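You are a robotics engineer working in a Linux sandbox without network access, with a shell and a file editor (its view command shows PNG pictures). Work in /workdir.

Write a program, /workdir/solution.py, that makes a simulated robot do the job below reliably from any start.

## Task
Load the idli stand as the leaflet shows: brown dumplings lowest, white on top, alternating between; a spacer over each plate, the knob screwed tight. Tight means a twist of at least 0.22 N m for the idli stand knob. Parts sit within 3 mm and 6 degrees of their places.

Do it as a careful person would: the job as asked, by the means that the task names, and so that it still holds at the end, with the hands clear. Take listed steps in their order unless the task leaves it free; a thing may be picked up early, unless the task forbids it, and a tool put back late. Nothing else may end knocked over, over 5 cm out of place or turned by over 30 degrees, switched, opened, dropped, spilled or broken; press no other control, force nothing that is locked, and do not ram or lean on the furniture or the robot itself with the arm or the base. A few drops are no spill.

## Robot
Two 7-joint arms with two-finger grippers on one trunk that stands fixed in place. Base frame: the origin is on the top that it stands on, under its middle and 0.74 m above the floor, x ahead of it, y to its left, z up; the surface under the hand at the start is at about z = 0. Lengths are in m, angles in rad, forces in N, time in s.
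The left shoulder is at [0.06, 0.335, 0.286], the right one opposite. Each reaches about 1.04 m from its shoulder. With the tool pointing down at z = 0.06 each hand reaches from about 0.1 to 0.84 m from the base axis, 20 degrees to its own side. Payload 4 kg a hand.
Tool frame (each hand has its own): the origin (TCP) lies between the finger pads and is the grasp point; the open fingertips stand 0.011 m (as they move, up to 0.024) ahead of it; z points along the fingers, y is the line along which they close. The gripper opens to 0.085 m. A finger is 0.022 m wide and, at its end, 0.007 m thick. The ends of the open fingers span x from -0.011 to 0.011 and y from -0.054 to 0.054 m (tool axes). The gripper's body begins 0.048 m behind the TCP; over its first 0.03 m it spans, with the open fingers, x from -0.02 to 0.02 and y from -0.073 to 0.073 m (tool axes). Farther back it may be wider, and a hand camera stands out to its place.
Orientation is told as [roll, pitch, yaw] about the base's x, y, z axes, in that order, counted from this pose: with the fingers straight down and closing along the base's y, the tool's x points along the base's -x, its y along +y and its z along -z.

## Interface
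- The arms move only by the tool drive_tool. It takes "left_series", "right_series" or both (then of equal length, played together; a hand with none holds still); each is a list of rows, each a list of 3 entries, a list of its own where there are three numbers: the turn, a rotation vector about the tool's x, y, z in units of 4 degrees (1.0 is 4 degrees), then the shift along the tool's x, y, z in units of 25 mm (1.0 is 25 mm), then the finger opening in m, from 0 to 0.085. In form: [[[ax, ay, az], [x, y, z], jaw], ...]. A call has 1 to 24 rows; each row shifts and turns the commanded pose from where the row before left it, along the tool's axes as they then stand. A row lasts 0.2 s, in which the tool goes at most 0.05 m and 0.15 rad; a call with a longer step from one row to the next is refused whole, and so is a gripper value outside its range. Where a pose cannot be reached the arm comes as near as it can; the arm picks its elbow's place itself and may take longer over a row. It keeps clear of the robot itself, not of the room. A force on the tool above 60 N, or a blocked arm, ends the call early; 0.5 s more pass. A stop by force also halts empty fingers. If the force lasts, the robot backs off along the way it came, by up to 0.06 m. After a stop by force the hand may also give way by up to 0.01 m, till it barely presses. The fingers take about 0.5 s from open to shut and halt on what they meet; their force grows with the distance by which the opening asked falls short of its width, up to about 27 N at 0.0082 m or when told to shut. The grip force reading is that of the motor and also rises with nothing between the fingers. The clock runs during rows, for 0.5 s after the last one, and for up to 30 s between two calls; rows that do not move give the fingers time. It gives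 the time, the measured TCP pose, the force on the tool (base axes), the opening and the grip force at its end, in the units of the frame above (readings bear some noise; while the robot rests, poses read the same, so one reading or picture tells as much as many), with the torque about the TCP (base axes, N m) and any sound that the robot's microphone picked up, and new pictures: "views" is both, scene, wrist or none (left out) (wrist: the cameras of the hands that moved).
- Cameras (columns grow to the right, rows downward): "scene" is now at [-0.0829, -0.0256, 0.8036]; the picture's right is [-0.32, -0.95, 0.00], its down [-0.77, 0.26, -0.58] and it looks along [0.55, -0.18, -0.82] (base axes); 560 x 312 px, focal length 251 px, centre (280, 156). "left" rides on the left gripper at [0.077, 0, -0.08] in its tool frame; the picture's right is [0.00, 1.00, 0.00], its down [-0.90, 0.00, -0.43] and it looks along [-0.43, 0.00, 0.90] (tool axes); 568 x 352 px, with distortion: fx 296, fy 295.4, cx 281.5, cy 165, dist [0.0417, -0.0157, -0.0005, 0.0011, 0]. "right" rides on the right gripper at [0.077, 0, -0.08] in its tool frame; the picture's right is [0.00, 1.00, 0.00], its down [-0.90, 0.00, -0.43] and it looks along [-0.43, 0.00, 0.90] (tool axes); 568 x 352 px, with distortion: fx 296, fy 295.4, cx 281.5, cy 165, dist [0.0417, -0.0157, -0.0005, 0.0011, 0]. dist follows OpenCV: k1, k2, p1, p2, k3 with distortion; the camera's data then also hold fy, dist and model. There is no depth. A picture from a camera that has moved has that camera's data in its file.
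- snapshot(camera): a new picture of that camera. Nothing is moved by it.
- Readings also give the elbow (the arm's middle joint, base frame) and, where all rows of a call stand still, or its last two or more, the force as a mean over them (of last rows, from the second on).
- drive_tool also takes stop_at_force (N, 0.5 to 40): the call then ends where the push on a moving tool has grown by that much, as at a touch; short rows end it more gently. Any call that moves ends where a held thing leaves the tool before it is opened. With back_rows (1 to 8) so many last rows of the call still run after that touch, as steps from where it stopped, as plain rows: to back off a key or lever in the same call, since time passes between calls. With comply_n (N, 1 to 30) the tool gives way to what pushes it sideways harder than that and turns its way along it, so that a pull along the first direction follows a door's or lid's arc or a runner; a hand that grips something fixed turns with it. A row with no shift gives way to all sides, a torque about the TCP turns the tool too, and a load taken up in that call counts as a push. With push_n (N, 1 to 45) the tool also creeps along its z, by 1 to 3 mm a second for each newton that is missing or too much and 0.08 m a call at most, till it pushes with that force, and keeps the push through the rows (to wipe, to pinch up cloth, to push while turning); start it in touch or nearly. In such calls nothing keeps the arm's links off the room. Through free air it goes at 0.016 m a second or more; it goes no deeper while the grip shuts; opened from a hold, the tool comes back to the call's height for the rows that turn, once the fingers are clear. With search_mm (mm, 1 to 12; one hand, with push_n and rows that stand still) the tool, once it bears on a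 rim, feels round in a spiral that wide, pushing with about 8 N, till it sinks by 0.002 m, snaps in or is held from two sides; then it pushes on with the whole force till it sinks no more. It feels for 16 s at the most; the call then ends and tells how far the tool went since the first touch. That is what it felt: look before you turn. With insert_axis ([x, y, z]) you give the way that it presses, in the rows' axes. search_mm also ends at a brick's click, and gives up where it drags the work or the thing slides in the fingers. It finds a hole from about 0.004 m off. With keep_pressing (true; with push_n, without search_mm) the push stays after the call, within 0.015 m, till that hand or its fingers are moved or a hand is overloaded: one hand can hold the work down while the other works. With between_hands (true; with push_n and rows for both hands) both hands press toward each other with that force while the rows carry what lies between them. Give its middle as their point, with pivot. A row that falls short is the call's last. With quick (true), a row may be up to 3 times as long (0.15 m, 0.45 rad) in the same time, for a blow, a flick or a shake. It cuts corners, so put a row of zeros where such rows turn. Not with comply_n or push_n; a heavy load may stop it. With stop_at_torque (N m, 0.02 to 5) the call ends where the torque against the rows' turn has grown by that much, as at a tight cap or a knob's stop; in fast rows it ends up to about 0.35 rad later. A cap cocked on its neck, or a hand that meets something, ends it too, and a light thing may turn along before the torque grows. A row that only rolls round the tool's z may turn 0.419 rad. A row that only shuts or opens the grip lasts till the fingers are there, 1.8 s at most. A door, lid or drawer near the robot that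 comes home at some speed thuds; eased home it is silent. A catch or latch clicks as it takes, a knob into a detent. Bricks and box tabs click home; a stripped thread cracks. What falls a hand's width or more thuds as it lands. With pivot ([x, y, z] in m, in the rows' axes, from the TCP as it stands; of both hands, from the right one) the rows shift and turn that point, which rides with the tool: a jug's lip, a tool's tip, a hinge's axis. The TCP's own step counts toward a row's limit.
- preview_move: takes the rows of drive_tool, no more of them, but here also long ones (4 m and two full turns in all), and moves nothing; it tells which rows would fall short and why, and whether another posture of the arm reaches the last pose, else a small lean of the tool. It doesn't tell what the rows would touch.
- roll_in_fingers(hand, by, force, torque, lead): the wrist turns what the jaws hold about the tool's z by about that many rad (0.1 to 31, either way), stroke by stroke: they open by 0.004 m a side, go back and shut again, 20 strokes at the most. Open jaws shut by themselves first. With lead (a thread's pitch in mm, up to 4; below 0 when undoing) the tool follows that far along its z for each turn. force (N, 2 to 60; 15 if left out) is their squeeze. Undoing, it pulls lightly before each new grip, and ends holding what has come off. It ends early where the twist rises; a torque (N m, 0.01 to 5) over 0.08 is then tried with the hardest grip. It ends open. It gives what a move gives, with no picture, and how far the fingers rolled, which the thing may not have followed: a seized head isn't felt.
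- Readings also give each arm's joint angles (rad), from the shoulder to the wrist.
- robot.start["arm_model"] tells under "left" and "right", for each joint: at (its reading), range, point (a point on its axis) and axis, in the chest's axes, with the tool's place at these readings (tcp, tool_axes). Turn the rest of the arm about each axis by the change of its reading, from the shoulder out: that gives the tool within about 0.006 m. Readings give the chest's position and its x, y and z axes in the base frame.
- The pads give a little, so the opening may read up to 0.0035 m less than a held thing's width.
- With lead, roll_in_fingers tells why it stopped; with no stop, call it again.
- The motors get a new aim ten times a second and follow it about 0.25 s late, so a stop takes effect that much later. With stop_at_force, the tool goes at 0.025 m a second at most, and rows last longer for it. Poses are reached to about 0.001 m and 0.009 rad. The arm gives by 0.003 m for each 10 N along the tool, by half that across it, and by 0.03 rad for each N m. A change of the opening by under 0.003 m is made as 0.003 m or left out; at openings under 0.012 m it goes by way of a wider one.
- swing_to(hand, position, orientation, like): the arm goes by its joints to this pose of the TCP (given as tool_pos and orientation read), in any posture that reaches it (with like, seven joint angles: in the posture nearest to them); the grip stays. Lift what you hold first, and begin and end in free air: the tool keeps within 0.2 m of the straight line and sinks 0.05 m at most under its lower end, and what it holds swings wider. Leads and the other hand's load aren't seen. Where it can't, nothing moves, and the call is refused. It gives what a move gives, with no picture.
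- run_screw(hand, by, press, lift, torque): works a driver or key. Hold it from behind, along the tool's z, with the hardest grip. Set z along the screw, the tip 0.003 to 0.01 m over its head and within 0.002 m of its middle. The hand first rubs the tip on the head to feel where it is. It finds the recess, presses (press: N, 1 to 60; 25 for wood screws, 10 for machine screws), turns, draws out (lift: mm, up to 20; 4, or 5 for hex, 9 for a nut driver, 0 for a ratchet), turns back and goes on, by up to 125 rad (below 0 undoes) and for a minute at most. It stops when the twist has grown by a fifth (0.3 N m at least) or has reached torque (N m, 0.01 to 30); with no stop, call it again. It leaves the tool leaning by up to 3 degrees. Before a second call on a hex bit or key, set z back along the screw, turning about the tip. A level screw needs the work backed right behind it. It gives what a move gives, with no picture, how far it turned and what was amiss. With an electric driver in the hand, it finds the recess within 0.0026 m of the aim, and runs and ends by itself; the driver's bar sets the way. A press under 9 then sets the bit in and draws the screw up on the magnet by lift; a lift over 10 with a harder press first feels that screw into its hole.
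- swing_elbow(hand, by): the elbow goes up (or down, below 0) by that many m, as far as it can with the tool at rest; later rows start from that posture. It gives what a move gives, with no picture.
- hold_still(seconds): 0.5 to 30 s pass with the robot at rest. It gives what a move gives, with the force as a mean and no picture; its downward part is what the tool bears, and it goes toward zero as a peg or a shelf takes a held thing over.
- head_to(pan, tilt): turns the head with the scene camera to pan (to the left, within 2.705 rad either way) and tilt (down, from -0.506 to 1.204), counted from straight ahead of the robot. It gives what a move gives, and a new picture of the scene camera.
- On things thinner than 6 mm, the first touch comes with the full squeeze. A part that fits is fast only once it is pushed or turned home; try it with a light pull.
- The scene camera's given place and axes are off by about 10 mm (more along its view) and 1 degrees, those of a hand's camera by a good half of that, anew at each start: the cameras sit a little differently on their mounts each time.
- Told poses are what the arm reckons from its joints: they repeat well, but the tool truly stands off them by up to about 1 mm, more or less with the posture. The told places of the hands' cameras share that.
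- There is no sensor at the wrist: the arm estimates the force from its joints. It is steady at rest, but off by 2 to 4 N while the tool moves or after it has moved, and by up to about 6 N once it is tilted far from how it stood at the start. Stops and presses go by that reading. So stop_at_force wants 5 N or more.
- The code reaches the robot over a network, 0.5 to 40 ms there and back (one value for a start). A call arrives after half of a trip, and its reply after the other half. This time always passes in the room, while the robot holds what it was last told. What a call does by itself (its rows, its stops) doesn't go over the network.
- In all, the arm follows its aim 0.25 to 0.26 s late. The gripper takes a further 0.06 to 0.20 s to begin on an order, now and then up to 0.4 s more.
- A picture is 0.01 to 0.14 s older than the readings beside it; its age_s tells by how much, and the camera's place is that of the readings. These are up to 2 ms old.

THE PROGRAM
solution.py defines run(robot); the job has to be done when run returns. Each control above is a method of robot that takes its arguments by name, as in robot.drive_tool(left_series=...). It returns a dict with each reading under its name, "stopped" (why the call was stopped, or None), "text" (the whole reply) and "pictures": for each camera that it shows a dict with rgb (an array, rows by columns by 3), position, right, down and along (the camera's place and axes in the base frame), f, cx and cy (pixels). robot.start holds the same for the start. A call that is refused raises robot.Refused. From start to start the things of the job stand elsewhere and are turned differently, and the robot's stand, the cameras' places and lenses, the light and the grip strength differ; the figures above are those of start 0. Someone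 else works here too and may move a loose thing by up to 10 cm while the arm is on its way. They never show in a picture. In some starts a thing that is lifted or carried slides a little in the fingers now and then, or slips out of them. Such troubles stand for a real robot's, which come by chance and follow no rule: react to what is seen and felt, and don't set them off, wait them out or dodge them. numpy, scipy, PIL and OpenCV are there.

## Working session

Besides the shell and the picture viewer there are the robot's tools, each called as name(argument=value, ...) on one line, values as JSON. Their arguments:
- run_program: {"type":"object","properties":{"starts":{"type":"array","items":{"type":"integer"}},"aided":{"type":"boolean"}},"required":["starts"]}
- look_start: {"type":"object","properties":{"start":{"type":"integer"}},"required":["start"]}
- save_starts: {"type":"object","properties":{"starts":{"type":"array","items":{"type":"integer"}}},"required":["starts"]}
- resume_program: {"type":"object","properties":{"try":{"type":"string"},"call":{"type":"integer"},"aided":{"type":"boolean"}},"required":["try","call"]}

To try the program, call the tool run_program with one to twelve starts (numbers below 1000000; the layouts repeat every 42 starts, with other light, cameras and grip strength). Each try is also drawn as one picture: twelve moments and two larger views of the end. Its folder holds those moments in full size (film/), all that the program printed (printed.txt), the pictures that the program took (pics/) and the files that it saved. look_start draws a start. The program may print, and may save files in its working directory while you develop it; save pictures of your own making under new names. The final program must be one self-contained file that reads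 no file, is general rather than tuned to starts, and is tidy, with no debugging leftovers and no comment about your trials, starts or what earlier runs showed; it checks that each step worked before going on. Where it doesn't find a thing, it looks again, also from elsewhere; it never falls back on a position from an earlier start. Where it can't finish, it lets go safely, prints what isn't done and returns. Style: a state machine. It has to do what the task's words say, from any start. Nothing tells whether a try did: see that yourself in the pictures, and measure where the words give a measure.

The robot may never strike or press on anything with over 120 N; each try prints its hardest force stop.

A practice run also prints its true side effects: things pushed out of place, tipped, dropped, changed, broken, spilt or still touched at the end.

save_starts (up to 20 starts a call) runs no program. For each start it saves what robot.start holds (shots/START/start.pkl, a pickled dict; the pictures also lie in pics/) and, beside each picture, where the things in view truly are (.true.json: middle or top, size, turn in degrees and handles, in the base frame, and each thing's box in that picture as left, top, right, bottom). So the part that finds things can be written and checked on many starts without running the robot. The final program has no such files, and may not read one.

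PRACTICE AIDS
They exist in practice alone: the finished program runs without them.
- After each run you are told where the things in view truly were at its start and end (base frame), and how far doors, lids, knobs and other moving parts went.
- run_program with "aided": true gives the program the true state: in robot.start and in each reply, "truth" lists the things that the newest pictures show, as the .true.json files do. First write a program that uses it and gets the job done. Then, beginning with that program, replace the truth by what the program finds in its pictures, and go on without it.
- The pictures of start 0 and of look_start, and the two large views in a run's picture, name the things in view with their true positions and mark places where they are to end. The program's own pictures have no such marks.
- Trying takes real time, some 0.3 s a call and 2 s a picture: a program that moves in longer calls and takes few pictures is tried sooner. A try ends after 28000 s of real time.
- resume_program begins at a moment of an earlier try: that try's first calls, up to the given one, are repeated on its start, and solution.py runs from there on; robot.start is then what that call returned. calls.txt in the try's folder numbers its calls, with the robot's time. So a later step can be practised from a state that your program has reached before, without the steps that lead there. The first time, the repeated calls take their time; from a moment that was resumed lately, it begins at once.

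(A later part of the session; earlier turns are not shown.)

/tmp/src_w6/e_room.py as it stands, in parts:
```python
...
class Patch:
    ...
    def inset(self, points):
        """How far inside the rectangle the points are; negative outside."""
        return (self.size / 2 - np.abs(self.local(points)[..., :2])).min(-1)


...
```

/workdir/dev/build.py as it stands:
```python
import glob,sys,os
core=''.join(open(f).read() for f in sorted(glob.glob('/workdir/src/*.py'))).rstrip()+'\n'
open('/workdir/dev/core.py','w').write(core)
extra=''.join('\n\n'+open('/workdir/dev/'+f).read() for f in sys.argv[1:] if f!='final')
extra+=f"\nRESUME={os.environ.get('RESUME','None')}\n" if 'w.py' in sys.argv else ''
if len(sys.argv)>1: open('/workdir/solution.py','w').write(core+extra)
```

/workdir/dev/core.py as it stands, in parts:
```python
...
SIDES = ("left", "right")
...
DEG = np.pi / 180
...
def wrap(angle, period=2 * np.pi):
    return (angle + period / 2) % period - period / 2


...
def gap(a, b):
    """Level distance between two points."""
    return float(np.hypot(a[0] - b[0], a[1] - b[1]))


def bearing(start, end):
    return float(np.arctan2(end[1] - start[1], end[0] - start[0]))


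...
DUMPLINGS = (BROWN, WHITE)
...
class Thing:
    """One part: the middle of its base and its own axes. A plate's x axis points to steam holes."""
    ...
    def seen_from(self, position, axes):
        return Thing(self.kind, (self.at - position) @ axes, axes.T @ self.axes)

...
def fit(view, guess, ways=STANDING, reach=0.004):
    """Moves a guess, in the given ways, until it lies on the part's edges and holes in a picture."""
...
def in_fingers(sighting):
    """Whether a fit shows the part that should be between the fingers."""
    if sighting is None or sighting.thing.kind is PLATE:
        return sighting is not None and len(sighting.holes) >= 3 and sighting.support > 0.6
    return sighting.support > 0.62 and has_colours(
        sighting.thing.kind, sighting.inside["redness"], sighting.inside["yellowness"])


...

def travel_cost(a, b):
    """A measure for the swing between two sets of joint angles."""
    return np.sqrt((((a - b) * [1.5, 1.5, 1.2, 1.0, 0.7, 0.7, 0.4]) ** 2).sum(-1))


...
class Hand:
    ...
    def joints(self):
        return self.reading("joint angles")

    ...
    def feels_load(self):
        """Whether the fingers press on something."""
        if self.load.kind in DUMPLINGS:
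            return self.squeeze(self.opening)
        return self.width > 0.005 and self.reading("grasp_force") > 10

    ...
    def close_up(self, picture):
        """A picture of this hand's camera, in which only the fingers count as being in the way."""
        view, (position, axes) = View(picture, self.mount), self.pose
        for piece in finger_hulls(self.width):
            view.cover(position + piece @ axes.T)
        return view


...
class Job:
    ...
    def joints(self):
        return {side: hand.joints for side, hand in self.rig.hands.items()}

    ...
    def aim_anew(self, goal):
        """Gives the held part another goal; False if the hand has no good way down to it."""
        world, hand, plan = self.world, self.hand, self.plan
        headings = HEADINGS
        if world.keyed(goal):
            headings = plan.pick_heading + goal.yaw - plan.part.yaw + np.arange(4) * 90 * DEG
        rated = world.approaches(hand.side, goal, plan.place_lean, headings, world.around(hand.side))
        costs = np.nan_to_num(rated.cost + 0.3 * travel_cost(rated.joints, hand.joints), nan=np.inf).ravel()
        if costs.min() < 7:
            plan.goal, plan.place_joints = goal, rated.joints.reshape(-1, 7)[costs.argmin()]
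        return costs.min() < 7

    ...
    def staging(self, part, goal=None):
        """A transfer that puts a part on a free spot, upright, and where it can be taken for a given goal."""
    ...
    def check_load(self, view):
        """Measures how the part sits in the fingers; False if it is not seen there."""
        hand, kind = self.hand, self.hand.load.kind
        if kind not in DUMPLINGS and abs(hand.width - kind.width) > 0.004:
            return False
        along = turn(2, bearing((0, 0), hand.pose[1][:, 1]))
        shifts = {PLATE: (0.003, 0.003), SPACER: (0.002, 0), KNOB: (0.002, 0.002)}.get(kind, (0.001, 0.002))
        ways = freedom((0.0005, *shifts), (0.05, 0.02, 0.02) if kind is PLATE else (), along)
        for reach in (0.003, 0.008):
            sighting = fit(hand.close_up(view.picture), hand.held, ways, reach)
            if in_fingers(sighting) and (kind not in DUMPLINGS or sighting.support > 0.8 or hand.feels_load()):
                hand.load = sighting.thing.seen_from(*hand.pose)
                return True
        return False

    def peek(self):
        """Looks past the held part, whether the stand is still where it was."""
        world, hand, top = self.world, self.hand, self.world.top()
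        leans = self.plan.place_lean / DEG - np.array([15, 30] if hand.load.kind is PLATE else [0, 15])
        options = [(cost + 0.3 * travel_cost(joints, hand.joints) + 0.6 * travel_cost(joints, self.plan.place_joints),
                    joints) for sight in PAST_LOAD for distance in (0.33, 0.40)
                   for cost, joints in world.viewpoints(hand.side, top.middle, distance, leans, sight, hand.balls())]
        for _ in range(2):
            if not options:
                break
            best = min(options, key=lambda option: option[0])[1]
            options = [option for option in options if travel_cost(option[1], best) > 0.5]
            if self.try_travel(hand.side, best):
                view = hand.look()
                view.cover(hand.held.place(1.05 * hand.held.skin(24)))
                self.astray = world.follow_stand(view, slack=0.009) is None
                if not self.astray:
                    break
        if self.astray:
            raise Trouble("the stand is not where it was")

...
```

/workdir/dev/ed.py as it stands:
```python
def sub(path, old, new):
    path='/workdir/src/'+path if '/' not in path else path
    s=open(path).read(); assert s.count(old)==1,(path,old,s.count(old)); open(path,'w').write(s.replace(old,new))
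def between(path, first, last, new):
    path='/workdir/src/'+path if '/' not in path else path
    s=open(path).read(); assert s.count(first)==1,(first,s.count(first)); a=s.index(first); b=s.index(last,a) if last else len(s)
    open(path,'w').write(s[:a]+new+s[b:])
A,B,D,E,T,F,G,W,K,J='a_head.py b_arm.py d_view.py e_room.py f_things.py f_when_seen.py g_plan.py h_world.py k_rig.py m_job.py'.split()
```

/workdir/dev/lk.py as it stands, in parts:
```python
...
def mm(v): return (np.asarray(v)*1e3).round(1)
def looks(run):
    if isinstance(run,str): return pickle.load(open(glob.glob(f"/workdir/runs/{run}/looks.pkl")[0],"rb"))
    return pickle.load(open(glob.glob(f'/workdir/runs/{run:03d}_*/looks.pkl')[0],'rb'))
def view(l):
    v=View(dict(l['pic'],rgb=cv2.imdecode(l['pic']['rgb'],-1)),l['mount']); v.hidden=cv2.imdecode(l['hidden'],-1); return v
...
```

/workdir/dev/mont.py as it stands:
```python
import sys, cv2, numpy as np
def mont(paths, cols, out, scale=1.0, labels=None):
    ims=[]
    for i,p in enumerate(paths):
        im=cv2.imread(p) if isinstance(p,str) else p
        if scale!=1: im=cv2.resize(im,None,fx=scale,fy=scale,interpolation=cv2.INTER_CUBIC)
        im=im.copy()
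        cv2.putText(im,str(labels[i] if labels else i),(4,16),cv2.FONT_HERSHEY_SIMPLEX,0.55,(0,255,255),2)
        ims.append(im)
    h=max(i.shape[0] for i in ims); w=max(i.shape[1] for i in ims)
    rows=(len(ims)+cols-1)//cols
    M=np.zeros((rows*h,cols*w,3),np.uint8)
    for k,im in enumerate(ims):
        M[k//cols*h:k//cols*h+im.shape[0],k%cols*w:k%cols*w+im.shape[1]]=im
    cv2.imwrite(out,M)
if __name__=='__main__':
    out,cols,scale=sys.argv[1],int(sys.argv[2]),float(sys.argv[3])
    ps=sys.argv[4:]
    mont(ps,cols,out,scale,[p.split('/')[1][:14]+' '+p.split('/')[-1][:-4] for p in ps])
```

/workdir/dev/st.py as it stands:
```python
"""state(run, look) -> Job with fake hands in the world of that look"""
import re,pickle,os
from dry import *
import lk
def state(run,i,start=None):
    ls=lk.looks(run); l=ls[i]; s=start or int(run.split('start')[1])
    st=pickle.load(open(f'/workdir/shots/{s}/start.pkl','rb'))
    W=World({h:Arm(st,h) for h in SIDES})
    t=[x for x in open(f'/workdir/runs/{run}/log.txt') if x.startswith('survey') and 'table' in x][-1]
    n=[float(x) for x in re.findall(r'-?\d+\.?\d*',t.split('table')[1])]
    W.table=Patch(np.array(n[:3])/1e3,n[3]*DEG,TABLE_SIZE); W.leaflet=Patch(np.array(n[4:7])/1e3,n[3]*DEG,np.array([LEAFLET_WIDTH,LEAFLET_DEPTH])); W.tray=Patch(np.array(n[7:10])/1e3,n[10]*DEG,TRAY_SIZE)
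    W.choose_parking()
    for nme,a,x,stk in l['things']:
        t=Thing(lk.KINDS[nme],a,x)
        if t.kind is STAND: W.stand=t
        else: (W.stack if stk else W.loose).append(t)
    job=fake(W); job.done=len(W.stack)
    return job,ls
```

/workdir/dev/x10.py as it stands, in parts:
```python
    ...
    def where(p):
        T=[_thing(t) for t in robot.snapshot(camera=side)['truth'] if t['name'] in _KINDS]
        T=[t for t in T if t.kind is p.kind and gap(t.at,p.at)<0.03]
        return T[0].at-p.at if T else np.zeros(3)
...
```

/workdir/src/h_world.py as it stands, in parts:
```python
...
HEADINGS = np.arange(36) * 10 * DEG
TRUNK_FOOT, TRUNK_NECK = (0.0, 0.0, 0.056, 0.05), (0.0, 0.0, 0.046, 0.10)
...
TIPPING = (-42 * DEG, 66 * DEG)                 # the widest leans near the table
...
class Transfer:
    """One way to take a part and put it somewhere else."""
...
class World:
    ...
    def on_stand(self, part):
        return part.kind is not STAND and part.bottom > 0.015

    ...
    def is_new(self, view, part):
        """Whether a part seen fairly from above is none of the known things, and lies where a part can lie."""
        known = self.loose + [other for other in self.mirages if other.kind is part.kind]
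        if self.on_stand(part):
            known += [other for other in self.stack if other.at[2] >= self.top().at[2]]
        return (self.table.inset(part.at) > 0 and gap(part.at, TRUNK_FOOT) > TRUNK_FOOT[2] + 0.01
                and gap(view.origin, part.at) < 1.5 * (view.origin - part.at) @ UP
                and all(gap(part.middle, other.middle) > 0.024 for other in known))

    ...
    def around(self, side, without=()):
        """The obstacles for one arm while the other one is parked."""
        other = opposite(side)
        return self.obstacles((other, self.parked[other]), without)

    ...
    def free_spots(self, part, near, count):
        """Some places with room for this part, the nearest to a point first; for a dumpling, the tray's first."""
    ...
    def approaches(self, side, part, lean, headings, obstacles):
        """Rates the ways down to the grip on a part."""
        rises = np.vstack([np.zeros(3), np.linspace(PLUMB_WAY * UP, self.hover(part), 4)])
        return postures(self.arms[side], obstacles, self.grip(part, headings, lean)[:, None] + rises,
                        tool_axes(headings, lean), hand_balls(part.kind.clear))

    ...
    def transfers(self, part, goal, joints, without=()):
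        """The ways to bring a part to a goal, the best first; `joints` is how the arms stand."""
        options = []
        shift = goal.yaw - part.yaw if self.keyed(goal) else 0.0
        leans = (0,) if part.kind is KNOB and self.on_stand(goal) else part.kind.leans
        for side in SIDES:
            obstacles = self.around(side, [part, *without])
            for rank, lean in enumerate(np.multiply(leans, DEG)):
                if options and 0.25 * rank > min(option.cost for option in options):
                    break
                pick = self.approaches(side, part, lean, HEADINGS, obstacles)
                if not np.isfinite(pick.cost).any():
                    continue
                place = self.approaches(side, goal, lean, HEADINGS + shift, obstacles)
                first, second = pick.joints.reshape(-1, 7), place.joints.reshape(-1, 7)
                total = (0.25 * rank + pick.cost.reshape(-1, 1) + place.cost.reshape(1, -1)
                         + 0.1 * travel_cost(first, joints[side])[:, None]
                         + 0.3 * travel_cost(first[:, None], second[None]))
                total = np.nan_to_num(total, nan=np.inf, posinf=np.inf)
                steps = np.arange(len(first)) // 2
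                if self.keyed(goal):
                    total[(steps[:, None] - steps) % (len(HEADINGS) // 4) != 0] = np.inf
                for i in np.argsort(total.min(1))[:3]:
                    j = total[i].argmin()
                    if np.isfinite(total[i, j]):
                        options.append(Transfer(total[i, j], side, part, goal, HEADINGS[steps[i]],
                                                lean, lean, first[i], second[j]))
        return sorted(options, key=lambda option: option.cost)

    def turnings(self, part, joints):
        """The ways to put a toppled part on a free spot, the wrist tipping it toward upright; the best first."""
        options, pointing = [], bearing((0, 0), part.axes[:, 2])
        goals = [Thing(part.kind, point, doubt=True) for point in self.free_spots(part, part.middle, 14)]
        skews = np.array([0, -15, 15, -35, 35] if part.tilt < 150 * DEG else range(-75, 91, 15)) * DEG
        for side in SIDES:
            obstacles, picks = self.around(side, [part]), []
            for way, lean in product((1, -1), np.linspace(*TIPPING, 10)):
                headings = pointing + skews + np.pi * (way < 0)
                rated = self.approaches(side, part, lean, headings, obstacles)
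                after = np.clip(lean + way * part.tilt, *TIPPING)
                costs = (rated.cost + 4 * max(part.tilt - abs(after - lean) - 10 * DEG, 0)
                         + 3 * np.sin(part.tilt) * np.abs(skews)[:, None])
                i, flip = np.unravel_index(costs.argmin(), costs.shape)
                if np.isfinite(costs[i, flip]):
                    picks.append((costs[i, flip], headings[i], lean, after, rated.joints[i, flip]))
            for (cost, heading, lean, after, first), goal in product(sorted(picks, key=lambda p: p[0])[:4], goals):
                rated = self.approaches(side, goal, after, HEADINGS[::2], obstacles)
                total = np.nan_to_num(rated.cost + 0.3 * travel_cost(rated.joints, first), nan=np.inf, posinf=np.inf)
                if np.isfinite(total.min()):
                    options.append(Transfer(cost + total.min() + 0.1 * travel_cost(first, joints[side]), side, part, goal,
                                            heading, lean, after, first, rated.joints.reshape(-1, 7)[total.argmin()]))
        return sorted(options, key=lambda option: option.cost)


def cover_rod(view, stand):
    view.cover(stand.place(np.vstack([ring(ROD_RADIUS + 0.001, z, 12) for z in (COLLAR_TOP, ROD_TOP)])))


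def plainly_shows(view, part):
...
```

```bash
cd /workdir; sed -n '1,16p;84,104p;173,212p' runs/055_start69/log.txt | cut -c1-210
```

```text
survey [0] looks 0-1 t26 r19 table [427.4 -27.    0. ] 358 leaflet [466.5 319.6   0. ] tray [675.7   9.9   0. ] 2
search [12] looks 2-4 t41 r54 lacking [0, 0, 0, 0, 0]
choose [18] looks 5-4 t41 r61 #0 knob right lean 20/20 cost 1.2 from [ 389.4 -161.7    0. ] to [ 352.4 -255.4    0. ] -> CALIBRATE
   mount [0.11, -0.02, -0.18] [ 1.7 -4.8  4. ] scatter 0.46 [12, 12, 12, 12, 12, 12, 12]
calibrate [18] looks 5-12 t110 r119 
choose [42] looks 13-12 t110 r123 #0 knob right lean 20/20 cost 1.2 from [ 389.4 -161.7    0. ] to [ 349.7 -253.2    0. ] -> PICK
   part err n/a
pick [42] looks 13-13 TROUBLE the fingers did not shut on the knob []
recover [48] looks 14-13 t137 r134 
choose [51] looks 14-13 t137 r138 #0 knob right lean 20/20 cost 1.1 from [ 387.1 -156.7    0. ] to [ 348.5 -250.6    0. ] -> PICK
pick [51] looks 14-14 TROUBLE the way down to the knob has to be planned anew []
recover [53] looks 15-14 t148 r144 
choose [56] looks 15-14 t148 r149 #0 knob right lean 20/20 cost 1.3 from [ 332.2 -141.5   -0. ] to [ 321.1 -243.     0. ] -> PICK
   part err n/a
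   hold 0.0355 25.5
   load 16 True before n/a after n/a w 0.0355 25.7
left_wrist_torque: [-0.24, 0
     * 258 swing_to stopped (right hand): the held thing left the tool; the commanded pose is n  [ 432.3 -223.7  118.8] F [3.0, -1.7, -1.4] Tz 0.01 w 0.0 16.4
carry [257] looks 48-47 TROUBLE the right arm's swing was stopped (stopped (right hand): the held thing left the tool; the commanded pose is now the measured one) [('spacer', [408.0, -149.0, 2.0], 90)]
   load 48 False before [ 18.2 -69.2  99.4] tilt0/90 after [ 18.2 -69.2  99.4] tilt0/90 w 0.0 15.8
recover [258] looks 48-48 t461 r404 
choose [261] looks 49-48 t461 r404 #7 spacer right lean 40/40 cost 1.9 from [ 426.3 -220.     0. ] to [412.7 -44.   92. ] -> SEARCH
search [261] looks 49-49 t463 r410 lacking [0, 0, 0, 0, 0]
choose [263] looks 50-49 t463 r410 #7 spacer right lean 40/40 cost 1.9 from [ 426.3 -220.     0. ] to [412.7 -44.   92. ] -> INSPECT
inspect [263] looks 50-52 t488 r424 spacer [ 407.2 -150.5   11. ] [-0.8  0.5  1. ] tilt90/90
choose [272] looks 53-52 t488 r430 #7 spacer right lean 66/-24 cost 5.9 from [ 398.5 -148.1   11. ] to [ 632.2 -175.5    0. ] -> PICK
   part err [-9.5  2.6 10. ] tilt90/90
pick [272] looks 53-53 TROUBLE the fingers did not shut on the spacer [('spacer', [408.0, -150.0, 2.0], 90)]
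recover [282] looks 54-53 t521 r444 
choose [285] looks 54-53 t521 r448 #7 spacer right lean 66/-24 cost 6.5 from [ 398.5 -148.4   11. ] to [ 632.4 -174.6    0. ] -> PICK
   part err [-9.3  1.6 10. ] tilt90/90
   hold 0.0228 26.4
carry [297] looks 55-54 t552 r466 top err [-0.4  0.7  0. ] yaw0.4 tilt0/0
choose [305] looks 56-55 t559 r473 #7 spacer right lean 66/-24 cost 6.5 from [ 398.7 -148.4   11. ] to [ 632.4 -174.6    0. ] -> INSPECT
inspect [305] looks 56-58 t573 r484 spacer [ 632.  -174.8    9. ] [-0.   0.2  0. ] tilt0/180
choose [312] looks 59-58 t573 r488 #7 spacer right lean 54/54 cost 2.8 from [502.7 130.7   0. ] to [412.6 -43.3  92. ] -> PICK
   part err [-0.1  0.1  0. ] tilt0/0
     * 508 swing_to  ['heard: thud'] [382.4 -62.9 268.2] F [2.6, -0.7, 0.2] Tz 0.09 w 0.0336 0.0
   load 91 False before [-14.2 -32.2 124.4] tilt0/0 after [-14.2 -32.2 124.4] tilt0/0 w 0.0336 0.2
carry [507] looks 91-91 TROUBLE the white dumpling does not sit in the fingers as it did [('spacer', [414.0, -44.0, 136.0], 180)]
   load 92 False before [-14.4 -32.4 133.9] tilt0/0 after [-14.4 -32.4 133.9] tilt0/0 w 0.0336 0.1
recover [510] looks 92-92 t880 r707 
check [523] looks 93-96 TROUBLE white dumpling of tier 3 is not seen in its place [('spacer', [414.0, -44.0, 136.0], 180)]
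recover [530] looks 97-96 t890 r715 
choose [533] looks 97-96 t890 r715 #15 white dumpling right lean 10/10 cost 3.0 from [715.9 -51.7   4. ] to [366.3 -44.7 112. ] -> SEARCH
search [533] looks 97-98 t903 r738 lacking [0, 0, 0, 0, 0]
choose [537] looks 99-98 t903 r738 #15 white dumpling right lean 10/10 cost 3.0 from [715.9 -51.7   4. ] to [366.3 -44.7 112. ] -> INSPECT
inspect [537] looks 99-101 t921 r751 knob [ 319.3 -247.    19.5] n/a
choose [545] looks 102-101 t921 r751 #15 white dumpling right lean 10/10 cost 3.0 from [715.9 -51.7   4. ] to [366.3 -44.7 112. ] -> SEARCH
search [545] looks 102-104 t946 r780 lacking [0, 0, 0, 0, -2]
choose [551] looks 105-104 t946 r780 #15 white dumpling right lean 10/10 cost 3.0 from [715.9 -51.7   4. ] to [366.3 -44.7 112. ] -> INSPECT
inspect [551] looks 105-107 t964 r793 white dumpling [418.8 -92.3 124. ] [-27.2 -15.3  43.5] tilt0/0
choose [559] looks 108-107 t964 r793 #15 white dumpling right lean 10/10 cost 3.0 from [715.9 -51.7   4. ] to [366.3 -44.7 112. ] -> INSPECT
inspect [559] looks 108-110 t980 r804 white dumpling [418.8 -92.3 124. ] [-27.2 -15.3  43.5] tilt0/0
choose [566] looks 111-110 t980 r804 #15 white dumpling right lean 10/10 cost 3.0 from [715.9 -51.7   4. ] to [366.3 -44.7 112. ] -> INSPECT
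inspect [566] looks 111-113 t998 r817 knob [ 320.1 -246.5   19.5] n/a
choose [575] looks 114-113 t998 r817 #15 white dumpling right lean 10/10 cost 3.0 from [715.9 -51.7   4. ] to [366.3 -44.7 112. ] -> SEARCH
search [575] looks 114-114 t1004 r826 lacking [0, 0, 0, 0, 0]
choose [578] looks 115-114 t1004 r826 #15 white dumpling right lean 10/10 cost 3.0 from [715.9 -51.7   4. ] to [366.3 -44.7 112. ] -> INSPECT
inspect [578] looks 115-117 t1019 r837 white dumpling [391.4 -68.4 134. ] [-54.6   8.6  53.5] tilt0/0
choose [585] looks 118-117 t1019 r839 #15 white dumpling right lean -20/-20 cost 3.2 from [391.4 -68.4 122. ] to [366.2 -44.2 112. ] -> PICK
pick [585] looks 118-118 TROUBLE the white dumpling is not where it was [('spacer', [414.0, -44.0, 136.0], 180)]
recover [588] looks 119-118 t1039 r852 
choose [591] looks 119-118 t1039 r852 #15 white dumpling right lean -20/-20 cost 3.2 from [391.4 -68.4 122. ] to [366.2 -44.2 112. ] -> SEARCH
search [591] looks 119-120 t1052 r863 lacking [0, 0, 0, 0, 0]
choose [595] looks 121-120 t1052 r863 #15 white dumpling right lean -20/-20 cost 3.2 from [391.4 -68.4 122. ] to [366.2 -44.2 112. ] -> INSPECT
inspect [595] looks 121-123 t1064 r872 white dumpling [391.1 -67.7 134. ] [-54.9   9.3  53.5] tilt0/0
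choose [602] looks 124-123 t1064 r873 #15 white dumpling right lean -20/-20 cost 3.2 from [391.1 -67.7 122. ] to [366.4 -44.6 112. ] -> PICK
pick [602] looks 124-124 TROUBLE the white dumpling is not where it was [('spacer', [414.0, -44.0, 136.0], 180)]
recover [605] looks 125-124 t1079 r884 
choose [608] looks 125-124 t1079 r884 #15 white dumpling right lean -20/-20 cost 3.2 from [391.1 -67.7 122. ] to [366.4 -44.6 112. ] -> SEARCH
search [608] looks 125-126 t1093 r897 lacking [0, 0, 0, 0, 0]
choose [612] looks 127-126 t1093 r897 #15 white dumpling right lean -20/-20 cost 3.2 from [391.1 -67.7 122. ] to [366.4 -44.6 112. ] -> INSPECT
inspect [612] looks 127-129 t1105 r907 white dumpling [390.9 -67.8 134. ] [-55.1   9.2  53.5] tilt0/0
choose [619] looks 130-129 t1105 r908 #15 white dumpling right lean 20/20 cost 3.3 from [390.9 -67.8 122. ] to [366.6 -44.4 112. ] -> PICK
   part err [-55.5   8.6  53.5] tilt0/0
   hold 0.0344 0.5
```

```bash
cd /workdir/dev; ./py lk.py 055_start69 13 14 53 54
```

```text
(no output)
```

View /workdir/dev/m1.png

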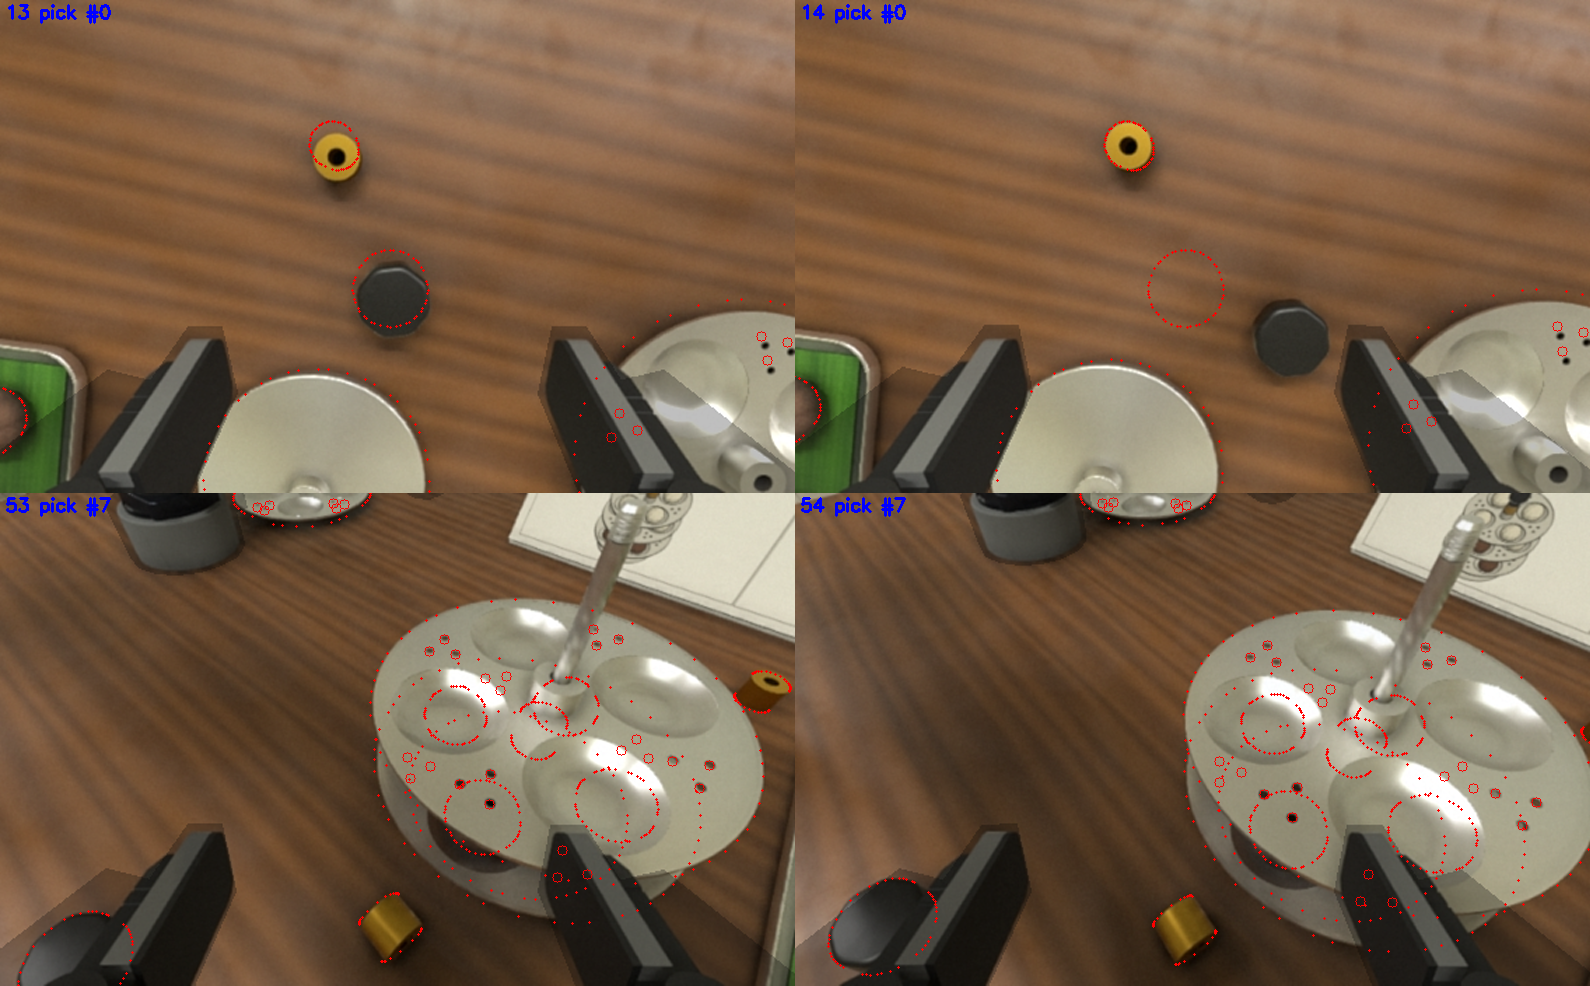

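```bash
cd /workdir; grep -n "" runs/055_start64/log.txt | sed -n '100,175p' | cut -c1-190 | grep -v "^[0-9]*:choose.*-> \(INSPECT\|SEARCH\)"
```

```text
100:   hold 0.0344 0.5
101:     swing off 318 [57.6  2.  18.2] [0.93, 0.79, -0.0, 0.94, 0.04, 1.24, -0.25] [0.935, 0.749, 0.093, 1.019, 0.037, 1.028, -0.433] t: 550.0
102:left_tool_pos: [0.1508, 0.5616, 0.3991]
103:left_orientation: [-0.002, -0.011, -1.941]
104:left_ft_force: [0.5, 1.2, -0.3]
105:left_wrist_torque: [0.03, 
106:     * 318 swing_to stopped (right hand): the held thing left the tool; the commanded pose is n ['heard: thud'] [521.5 197.6 243.1] F [-0.2, 0.1, 2.6] Tz -0.07 w 0.0336 0.0
107:carry [316] looks 56-55 TROUBLE the right arm's swing was stopped (stopped (right hand): the held thing left the tool; the commanded pose is now the measured one) [('brown dumpling', [52
108:   load 56 False before [ 43.8  32.4 197.7] tilt11/0 after [ 43.8  32.4 197.7] tilt11/0 w 0.0336 0.1
109:recover [318] looks 56-56 t558 r444 
111:inspect [326] looks 57-59 t583 r462 white dumpling [ 360.1 -105.    16. ] [ 0.1  0.  -0.5] tilt0/0
113:search [334] looks 60-60 t590 r469 lacking [0, 0, 0, -1, -1]
115:inspect [336] looks 61-63 t615 r492 brown dumpling [529.8 211.5  17. ] [ 1.8 -3.5  8.5] tilt135/135
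117:inspect [345] looks 64-66 t639 r511 brown dumpling [529.8 211.5  17. ] [ 1.8 -3.5  8.5] tilt135/135
118:choose [352] looks 67-66 t639 r515 #8 brown dumpling left lean 10/10 cost 3.1 from [ 288.6 -180.5    4. ] to [464.3 196.6  68. ] -> CALIBRATE
119:   mount [-0.44, -0.34, 0.04] [ 0.4 -0.3 -7.4] scatter 0.11 [12, 12, 12, 12, 12, 12, 12]
120:calibrate [352] looks 67-74 t666 r543 
121:choose [369] looks 75-74 t666 r548 #8 brown dumpling left lean 10/10 cost 3.1 from [ 288.2 -179.7    4. ] to [464.3 196.6  68. ] -> PICK
122:   part err [ 0.3 -0.3 -0.5] tilt0/0
123:     * 377 drive_tool stopped in row 8 (left hand): the held thing left the tool; the commanded p  [ 289.1 -179.8   35.9] F [-2.5, 2.1, -0.5] Tz 0.04 w 0.0351 1.8
124:   hold 0.0344 0.6
125:   load 76 True before [ 0.7  0.4 -0.2] tilt0/0 after [ 1.1  0.7 -0.6] tilt0/0 w 0.0344 0.6
126:carry [380] looks 76-76 t695 r564 top err [ 0.2 -0.2  0. ] yaw-0.4 tilt0/0
127:   seen off [-0.5 -0.3] 0.6 sup 1.00 shown 0.96 pleats 0.67
128:check [390] looks 78-78 t704 r573 goal-truth [ 1.2  0.5 -0.5] tilt0/0 top [ 0.4 -0.3  0. ] yaw-0.5 tilt0/0 INWELL 1.1
129:choose [391] looks 79-78 t704 r577 #9 white dumpling left lean 0/0 cost 2.8 from [337.6 -36.7   4. ] to [401.6 182.4  68. ] -> PICK
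130:   part err [ 0.5 -0.2 -0.5] tilt0/0
131:   hold 0.0349 1.1
132:   load 80 True before [-0.1  0.5 -0.4] tilt0/1 after [-0.   0.3 -0.4] tilt0/1 w 0.0349 0.4
133:carry [401] looks 80-80 t724 r591 top err [ 1.  -0.4  0. ] yaw-0.4 tilt0/0
134:   seen off [-0.   0.5] 0.5 sup 1.00 shown 1.00 pleats 0.50
135:check [409] looks 82-82 t731 r599 goal-truth [ 1.   0.1 -0.5] tilt0/0 top [ 0.8 -0.6  0. ] yaw-0.5 tilt0/0 INWELL 0.4
136:choose [410] looks 83-82 TROUBLE no way found to place brown dumpling of tier 2 [('brown dumpling', [528.0, 215.0, -3.5], 135)]
137:recover [410] looks 83-82 t737 r601 
138:choose [413] looks 83-82 t737 r601 
139:search [413] looks 83-83 t744 r620 lacking [0, 0, 0, -3, 0]
140:choose [415] looks 84-83 t744 r620 
141:inspect [415] looks 84-86 t774 r642 brown dumpling [398.2  13.   12. ] [ -50.8 -100.   -24.5] tilt0/0
142:choose [423] looks 87-86 t774 r642 
143:inspect [423] looks 87-89 t788 r658 brown dumpling [398.2  13.   12. ] [ -50.8 -100.   -24.5] tilt0/0
144:choose [431] looks 90-89 t788 r658 
145:inspect [431] looks 90-92 t804 r668 brown dumpling [398.2  13.   12. ] [ -50.8 -100.   -24.5] tilt0/0
146:choose [440] looks 93-92 t804 r668 
147:inspect [440] looks 93-95 t826 r683 white dumpling [ 360.  -105.6   16. ] [ 0.  -0.6 -0.5] tilt0/0
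148:choose [448] looks 96-95 t826 r683 
149:search [448] looks 96-96 t835 r691 lacking [0, 0, 0, -3, 0]
150:choose [451] looks 97-96 t835 r691 
151:inspect [451] looks 97-99 t850 r707 brown dumpling [240.9  -6.7  12. ] [-153.1 -155.7  -24.5] tilt0/0
152:choose [458] looks 100-99 t850 r707 
153:inspect [458] looks 100-102 t869 r720 brown dumpling [240.9  -6.7  12. ] [-153.1 -155.7  -24.5] tilt0/0
154:choose [464] looks 103-102 t869 r720 
155:inspect [464] looks 103-105 t894 r734 brown dumpling [240.9  -6.7  12. ] [-153.1 -155.7  -24.5] tilt0/0
156:choose [472] looks 106-105 t894 r734 
157:inspect [472] looks 106-108 t915 r748 white dumpling [ 359.5 -104.7   16. ] [-0.5  0.3 -0.5] tilt0/0
158:choose [479] looks 109-108 t915 r748 
159:search [479] looks 109-110 t930 r763 lacking [0, 0, 0, 0, 0]
160:choose [483] looks 111-110 t930 r763 
161:inspect [483] looks 111-113 t947 r775 white dumpling [ 359.9 -105.9   16. ] [-0.1 -0.9 -0.5] tilt0/0
162:choose [489] looks 114-113 t947 r775 
163:search [489] looks 114-114 t955 r785 lacking [0, 0, 0, -1, 0]
164:choose [491] looks 115-114 t955 r785 
165:inspect [491] looks 115-117 t972 r797 brown dumpling [166.7 -56.6  16. ] [-227.3 -205.6  -20.5] tilt0/0
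166:choose [499] looks 118-117 t972 r797 
167:inspect [499] looks 118-120 t997 r810 white dumpling [ 359.8 -104.9   16. ] [-0.2  0.1 -0.5] tilt0/0
168:choose [507] looks 121-120 t997 r810 
169:search [507] looks 121-122 t1012 r828 lacking [0, 0, 0, -2, 0]
170:choose [512] looks 123-122 t1012 r828 
171:inspect [512] looks 123-125 t1030 r838 brown dumpling [ 387.6 -215.1   12. ] [ -61.4 -328.1  -24.5] tilt0/0
172:choose [518] looks 126-125 t1030 r838 
173:inspect [518] looks 126-128 t1053 r850 brown dumpling [ 387.6 -215.1   12. ] [ -61.4 -328.1  -24.5] tilt0/0
174:choose [525] looks 129-128 t1053 r850 
175:inspect [525] looks 129-131 t1079 r864 white dumpling [ 360.7 -105.5   16. ] [ 0.7 -0.5 -0.5] tilt0/0
```

save_starts(starts=[64,67,69])

```text
shots/64: start.pkl, pics/000_scene.true.json, pics/000_right.true.json, pics/000_left.true.json
shots/67: start.pkl, pics/000_scene.true.json, pics/000_right.true.json, pics/000_left.true.json
shots/69: start.pkl, pics/000_scene.true.json, pics/000_right.true.json, pics/000_left.true.json
```

```bash
cd /workdir/dev; ./py lk.py 055_start64 56 57 60 61 83 84 93 96 97; cat > u5.py <<'E'
from lk import *
ls=looks('055_start64')
for i in (55,56,57,60,61,64,67,83,84,87,90,93,96,97):
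    l=ls[i]; print(i,l['state'],l['side'],l['mount'] is not None,[(n[:2],mm(a).round().astype(int).tolist()) for n,a,x,s in l['things'] if not s and 'dump' in n])
E
./py u5.py
```

```text
55 pick right True [('br', [280, -112, 4]), ('br', [288, -180, 4]), ('wh', [223, -182, 4]), ('wh', [212, -122, 4]), ('wh', [356, -171, 4]), ('wh', [415, -95, 4]), ('wh', [272, -45, 4]), ('wh', [339, -37, 4])]
56 recover right True [('br', [289, -180, 4]), ('wh', [221, -189, 4]), ('wh', [212, -121, 4]), ('wh', [356, -172, 4]), ('wh', [415, -95, 4]), ('wh', [272, -46, 4]), ('wh', [339, -37, 4]), ('wh', [360, -105, 4])]
57 inspect right True [('br', [289, -180, 4]), ('wh', [221, -189, 4]), ('wh', [212, -121, 4]), ('wh', [356, -172, 4]), ('wh', [415, -95, 4]), ('wh', [272, -46, 4]), ('wh', [339, -37, 4]), ('wh', [360, -105, 4])]
60 search right True [('br', [289, -180, 4]), ('wh', [221, -189, 4]), ('wh', [212, -121, 4]), ('wh', [356, -172, 4]), ('wh', [415, -95, 4]), ('wh', [272, -46, 4]), ('wh', [339, -37, 4]), ('wh', [360, -105, 4])]
61 inspect left False [('br', [289, -180, 4]), ('wh', [221, -189, 4]), ('wh', [212, -121, 4]), ('wh', [356, -172, 4]), ('wh', [415, -95, 4]), ('wh', [272, -46, 4]), ('wh', [339, -37, 4]), ('wh', [360, -105, 4]), ('br', [532, 207, 0]), ('br', [315, 16, 0])]
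64 inspect left False [('br', [289, -180, 4]), ('wh', [221, -189, 4]), ('wh', [212, -121, 4]), ('wh', [356, -172, 4]), ('wh', [415, -95, 4]), ('wh', [272, -46, 4]), ('wh', [339, -37, 4]), ('wh', [360, -105, 4]), ('br', [315, 16, 0]), ('br', [534, 204, 26])]
67 calibrate left False [('br', [289, -180, 4]), ('wh', [221, -189, 4]), ('wh', [212, -121, 4]), ('wh', [356, -172, 4]), ('wh', [415, -95, 4]), ('wh', [272, -46, 4]), ('wh', [339, -37, 4]), ('wh', [360, -105, 4]), ('br', [534, 204, 26])]
83 search left True [('wh', [221, -187, 4]), ('wh', [214, -120, 4]), ('wh', [356, -171, 4]), ('wh', [272, -44, 4]), ('wh', [360, -104, 4])]
84 inspect left True [('wh', [221, -189, 4]), ('wh', [212, -121, 4]), ('wh', [356, -172, 4]), ('wh', [272, -46, 4]), ('wh', [360, -106, 4]), ('br', [468, -130, 0]), ('br', [168, -161, 4]), ('br', [158, -83, 4]), ('br', [398, 13, 0])]
87 inspect left True [('wh', [221, -189, 4]), ('wh', [212, -121, 4]), ('wh', [356, -172, 4]), ('wh', [272, -46, 4]), ('wh', [360, -106, 4]), ('br', [168, -161, 4]), ('br', [158, -83, 4]), ('br', [398, 13, 0])]
90 inspect left True [('wh', [221, -189, 4]), ('wh', [212, -121, 4]), ('wh', [356, -172, 4]), ('wh', [272, -46, 4]), ('wh', [360, -106, 4]), ('br', [158, -83, 4]), ('br', [398, 13, 0])]
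93 inspect left True [('wh', [221, -189, 4]), ('wh', [212, -121, 4]), ('wh', [356, -172, 4]), ('wh', [272, -46, 4]), ('wh', [360, -106, 4]), ('br', [398, 13, 0])]
96 search left True [('wh', [221, -189, 4]), ('wh', [212, -121, 4]), ('wh', [356, -172, 4]), ('wh', [272, -46, 4]), ('wh', [360, -106, 4])]
97 inspect left True [('wh', [221, -189, 4]), ('wh', [212, -120, 4]), ('wh', [356, -172, 4]), ('wh', [271, -45, 4]), ('wh', [360, -105, 4]), ('br', [455, -88, 0]), ('br', [448, -37, 4]), ('br', [207, -10, 0]), ('br', [241, -7, 0])]
```

View /workdir/dev/m1.png

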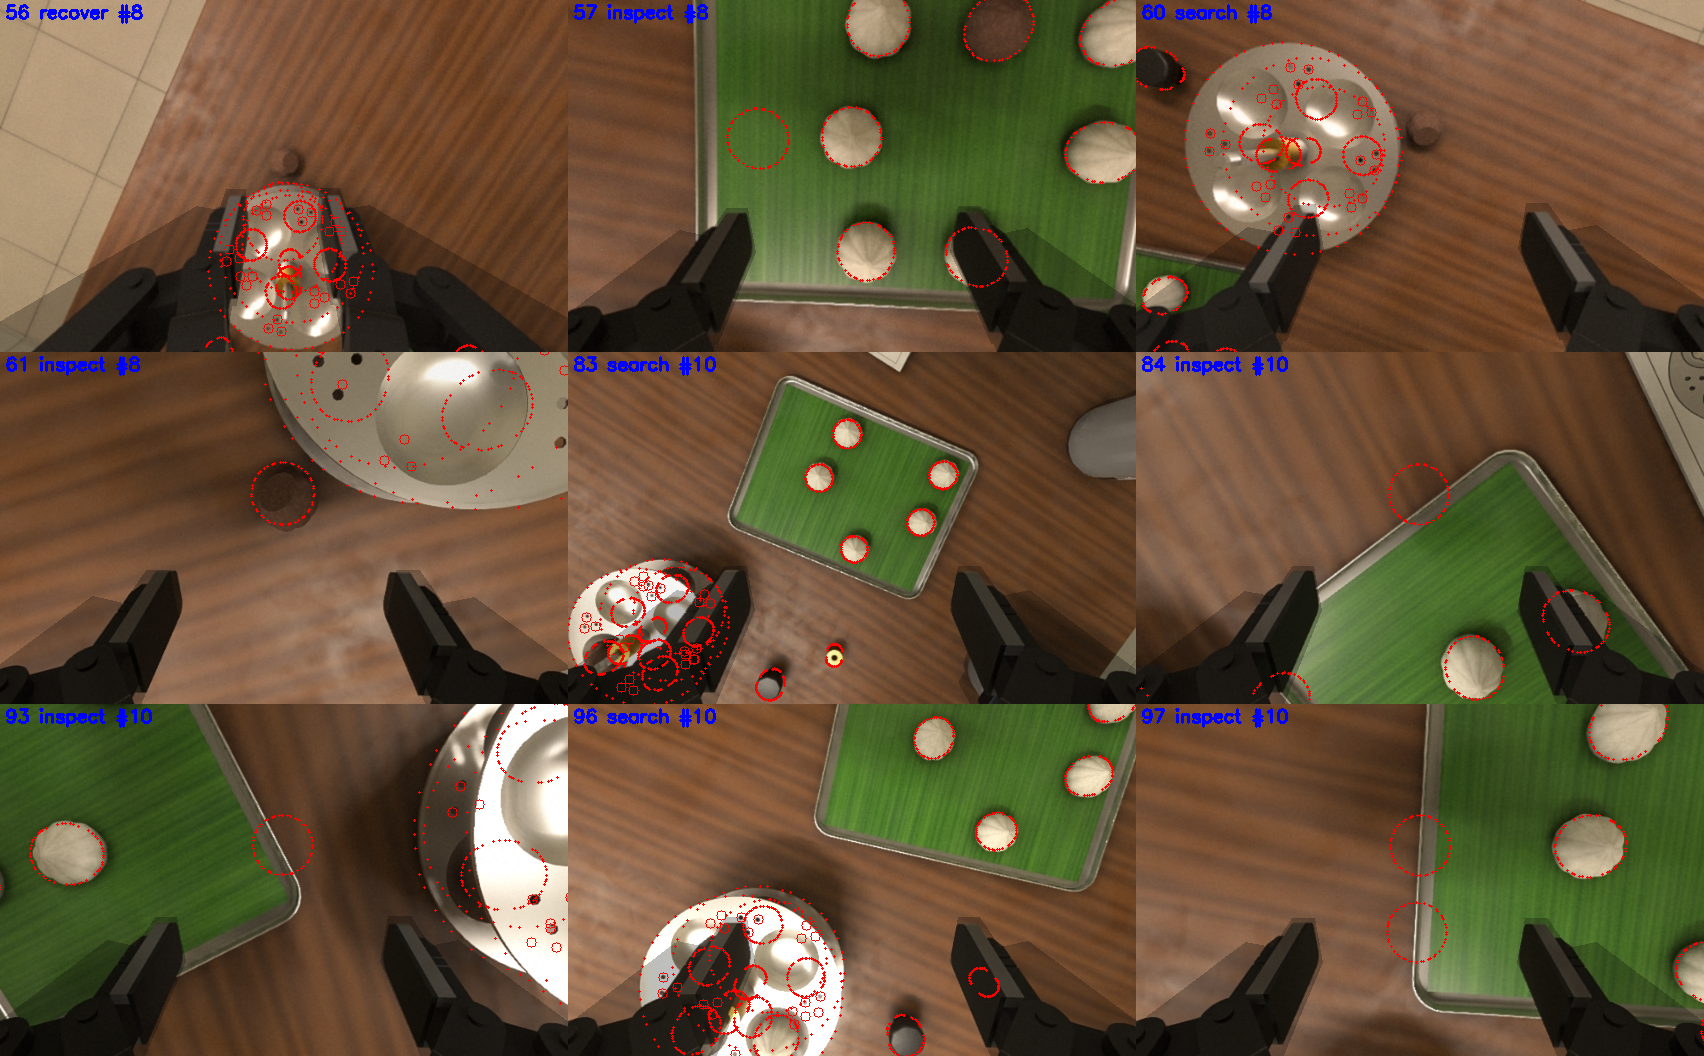

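```bash
cd /workdir/dev; cat > e4.py <<'E'
from ed import *
between(W,"    def turnings(self, part, joints):","\n\ndef cover_rod",'''    def turnings(self, part, joints):
        """The ways to put a toppled part on a free spot, the best first.

        Where the fingers can shut across its axis, the wrist tips it toward upright on the way.
        """
        options, pointing = [], bearing((0, 0), part.axes[:, 2])
        goals = [Thing(part.kind, point, doubt=True) for point in self.free_spots(part, part.middle, 14)]
        skews = np.array([0, -15, 15, -35, 35, -55, 55, -72, 72, 90]) * DEG
        tips = part.tilt * ((np.abs(skews) < 40 * DEG) | (part.tilt > 150 * DEG))
        for side in SIDES:
            obstacles, picks = self.around(side, [part]), []
            for way, lean in product((1, -1), np.linspace(*TIPPING, 10)):
                headings = pointing + skews + np.pi * (way < 0)
                rated = self.approaches(side, part, lean, headings, obstacles)
                after = np.clip(lean + way * tips, *TIPPING)
                costs = rated.cost + (4 * np.maximum(part.tilt - np.abs(after - lean) - 10 * DEG, 0)
                                      + 3 * np.sin(part.tilt) * np.abs(skews))[:, None]
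                i, flip = np.unravel_index(costs.argmin(), costs.shape)
                if np.isfinite(costs[i, flip]):
                    picks.append((costs[i, flip], headings[i], lean, after[i], rated.joints[i, flip]))
            for (cost, heading, lean, after, first), goal in product(sorted(picks, key=itemgetter(0))[:4], goals):
                rated = self.approaches(side, goal, after, HEADINGS[::2], obstacles)
                total = finite(rated.cost + 0.3 * travel_cost(rated.joints, first))
                if np.isfinite(total.min()):
                    cost += total.min() + 0.1 * travel_cost(first, joints[side])
                    options.append(Transfer(cost, side, part, goal, heading, lean, after,
                                            first, rated.joints.reshape(-1, 7)[total.argmin()]))
        return sorted(options, key=attrgetter("cost"))
''')
sub(W,'''                total = np.nan_to_num(total, nan=np.inf, posinf=np.inf)
''','''                total = finite(total)
''')
sub(W,'return sorted(options, key=lambda option: option.cost)','return sorted(options, key=attrgetter("cost"))')
sub(J,'costs = np.nan_to_num(rated.cost + 0.3 * travel_cost(rated.joints, hand.joints), nan=np.inf).ravel()','costs = finite(rated.cost + 0.3 * travel_cost(rated.joints, hand.joints)).ravel()')
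sub(G,'''def travel_cost(a, b):''','''def finite(costs):
    """Costs in which those of impossible postures are infinite, rather than undefined."""
    return np.where(np.isnan(costs), np.inf, costs)


def travel_cost(a, b):''')
sub(W,'''        return (self.table.inset(part.at) > 0 and gap(part.at, TRUNK_FOOT) > TRUNK_FOOT[2] + 0.01
''','''        on_rim = part.kind.rests and not self.on_stand(part) and -0.009 < self.tray.inset(part.middle) < 0.013
        return (self.table.inset(part.at) > 0 and gap(part.at, TRUNK_FOOT) > TRUNK_FOOT[2] + 0.01 and not on_rim
''')
# knob in hand
sub(J,"KNOB: (0.002, 0.002)}","KNOB: (0.0007, 0.004)}")
between(J,"        for reach in (0.003, 0.008):\n            sighting = fit(hand.close_up","    def peek(self):",'''        fits = [fit(hand.close_up(view.picture), hand.held, ways, reach) for reach in (0.003, 0.008)]
        near, far = (sighting.support if in_fingers(sighting) else 0.0 for sighting in fits)
        sighting, support = (fits[1], far) if not near or far > near + 0.12 else (fits[0], near)
        if not support or kind in DUMPLINGS and support < 0.8 and not hand.feels_load():
            return False
        hand.load = sighting.thing.seen_from(*hand.pose)
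        return True

''')
E
./py e4.py; sed -i 's/cost += total.min() + 0.1 \* travel_cost(first, joints\[side\])/whole = cost + total.min() + 0.1 * travel_cost(first, joints[side])/; s/options.append(Transfer(cost, side, part, goal, heading, lean, after,$/options.append(Transfer(whole, side, part, goal, heading, lean, after,/' ../src/h_world.py; ./py build.py; cat > u6.py <<'E'
from st import *
job,ls=state('055_start64',82); W=job.world
print([round(W.tray.inset(np.array([x,y,0])/1e3)*1e3) for x,y in ((468,-130),(168,-161),(158,-83),(398,13),(455,-88),(448,-37),(207,-10),(241,-7),(315,16),(387.6,-215),(166.7,-56.6))])
p=[t for t in W.loose if t.upset][0]; t0=time.time()
for o in W.turnings(p,job.joints())[:5]: print(o.side,round(o.cost,1),round(wrap(o.pick_heading-bearing((0,0),p.axes[:,2]))/DEG),round(o.pick_lean/DEG),round(o.place_lean/DEG),o.goal.at)
o=job.staging(p); print(o and (o.side,o.cost,o.goal.at),time.time()-t0)
E
./py u6.py; cat ../src/e_room.py | sed -n 1,45p
```

```text
[-4, -6, -5, 7, 3, 3, 3, 5, -8, -7, 8]
left 13.5 -90 -6 -6 [0.6 0.3 0. ]
left 13.5 90 6 6 [0.6 0.3 0. ]
left 13.6 -90 -6 -6 [0.7 0.2 0. ]
left 13.6 90 6 6 [0.7 0.2 0. ]
left 13.6 -90 -6 -6 [0.7 0.1 0. ]
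('left', np.float64(13.53213747491525), array([0.6, 0.3, 0. ])) 3.5495071411132812

# ---------------------------------------------------------------- the room

TABLE_SIZE = np.array([1.35, 0.87])
LEAFLET_WIDTH, LEAFLET_DEPTH, LEAFLET_LEAN, LEAFLET_HEIGHT = 0.42, 0.215, 0.145, 0.266
TRAY_SIZE, TRAY_FLOOR, TRAY_RIM = np.array([0.292, 0.224]), 0.004, 0.013


@dataclass
class Patch:
    """A rectangle lying level: its middle, the heading of its length, its length and width."""
    centre: np.ndarray
    heading: float
    size: np.ndarray

    def local(self, points):
        return (np.asarray(points) - self.centre) @ turn(2, self.heading)

    def world(self, points):
        return np.asarray(points, float) @ turn(2, self.heading).T + self.centre

    def inset(self, points):
        """How far inside the rectangle the points are; negative outside."""
        return (self.size / 2 - np.abs(self.local(points)[..., :2])).min(-1)


def level_grid(centre, half, step, z=0.0):
    ticks = np.arange(-half, half + step / 2, step)
    x, y = np.meshgrid(centre[0] + ticks, centre[1] + ticks)
    return np.stack([x, y, np.full_like(x, z)], -1)


def vote(views, measure, points):
    """The mean of a per-pixel measure over the views that show each point; 0 where none does."""
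    total, weight = np.zeros(points.shape[:-1]), np.zeros(points.shape[:-1])
    for view in views:
        pixels = view.project(points)
        shown = view.shows(pixels)
        total += shown * view.sample(measure(view), pixels)
        weight += shown
    return total / np.maximum(weight, 1)


def best_patch(score, grid, size, headings):
    """The rectangle of this size that collects most of a score given on a level grid."""
```

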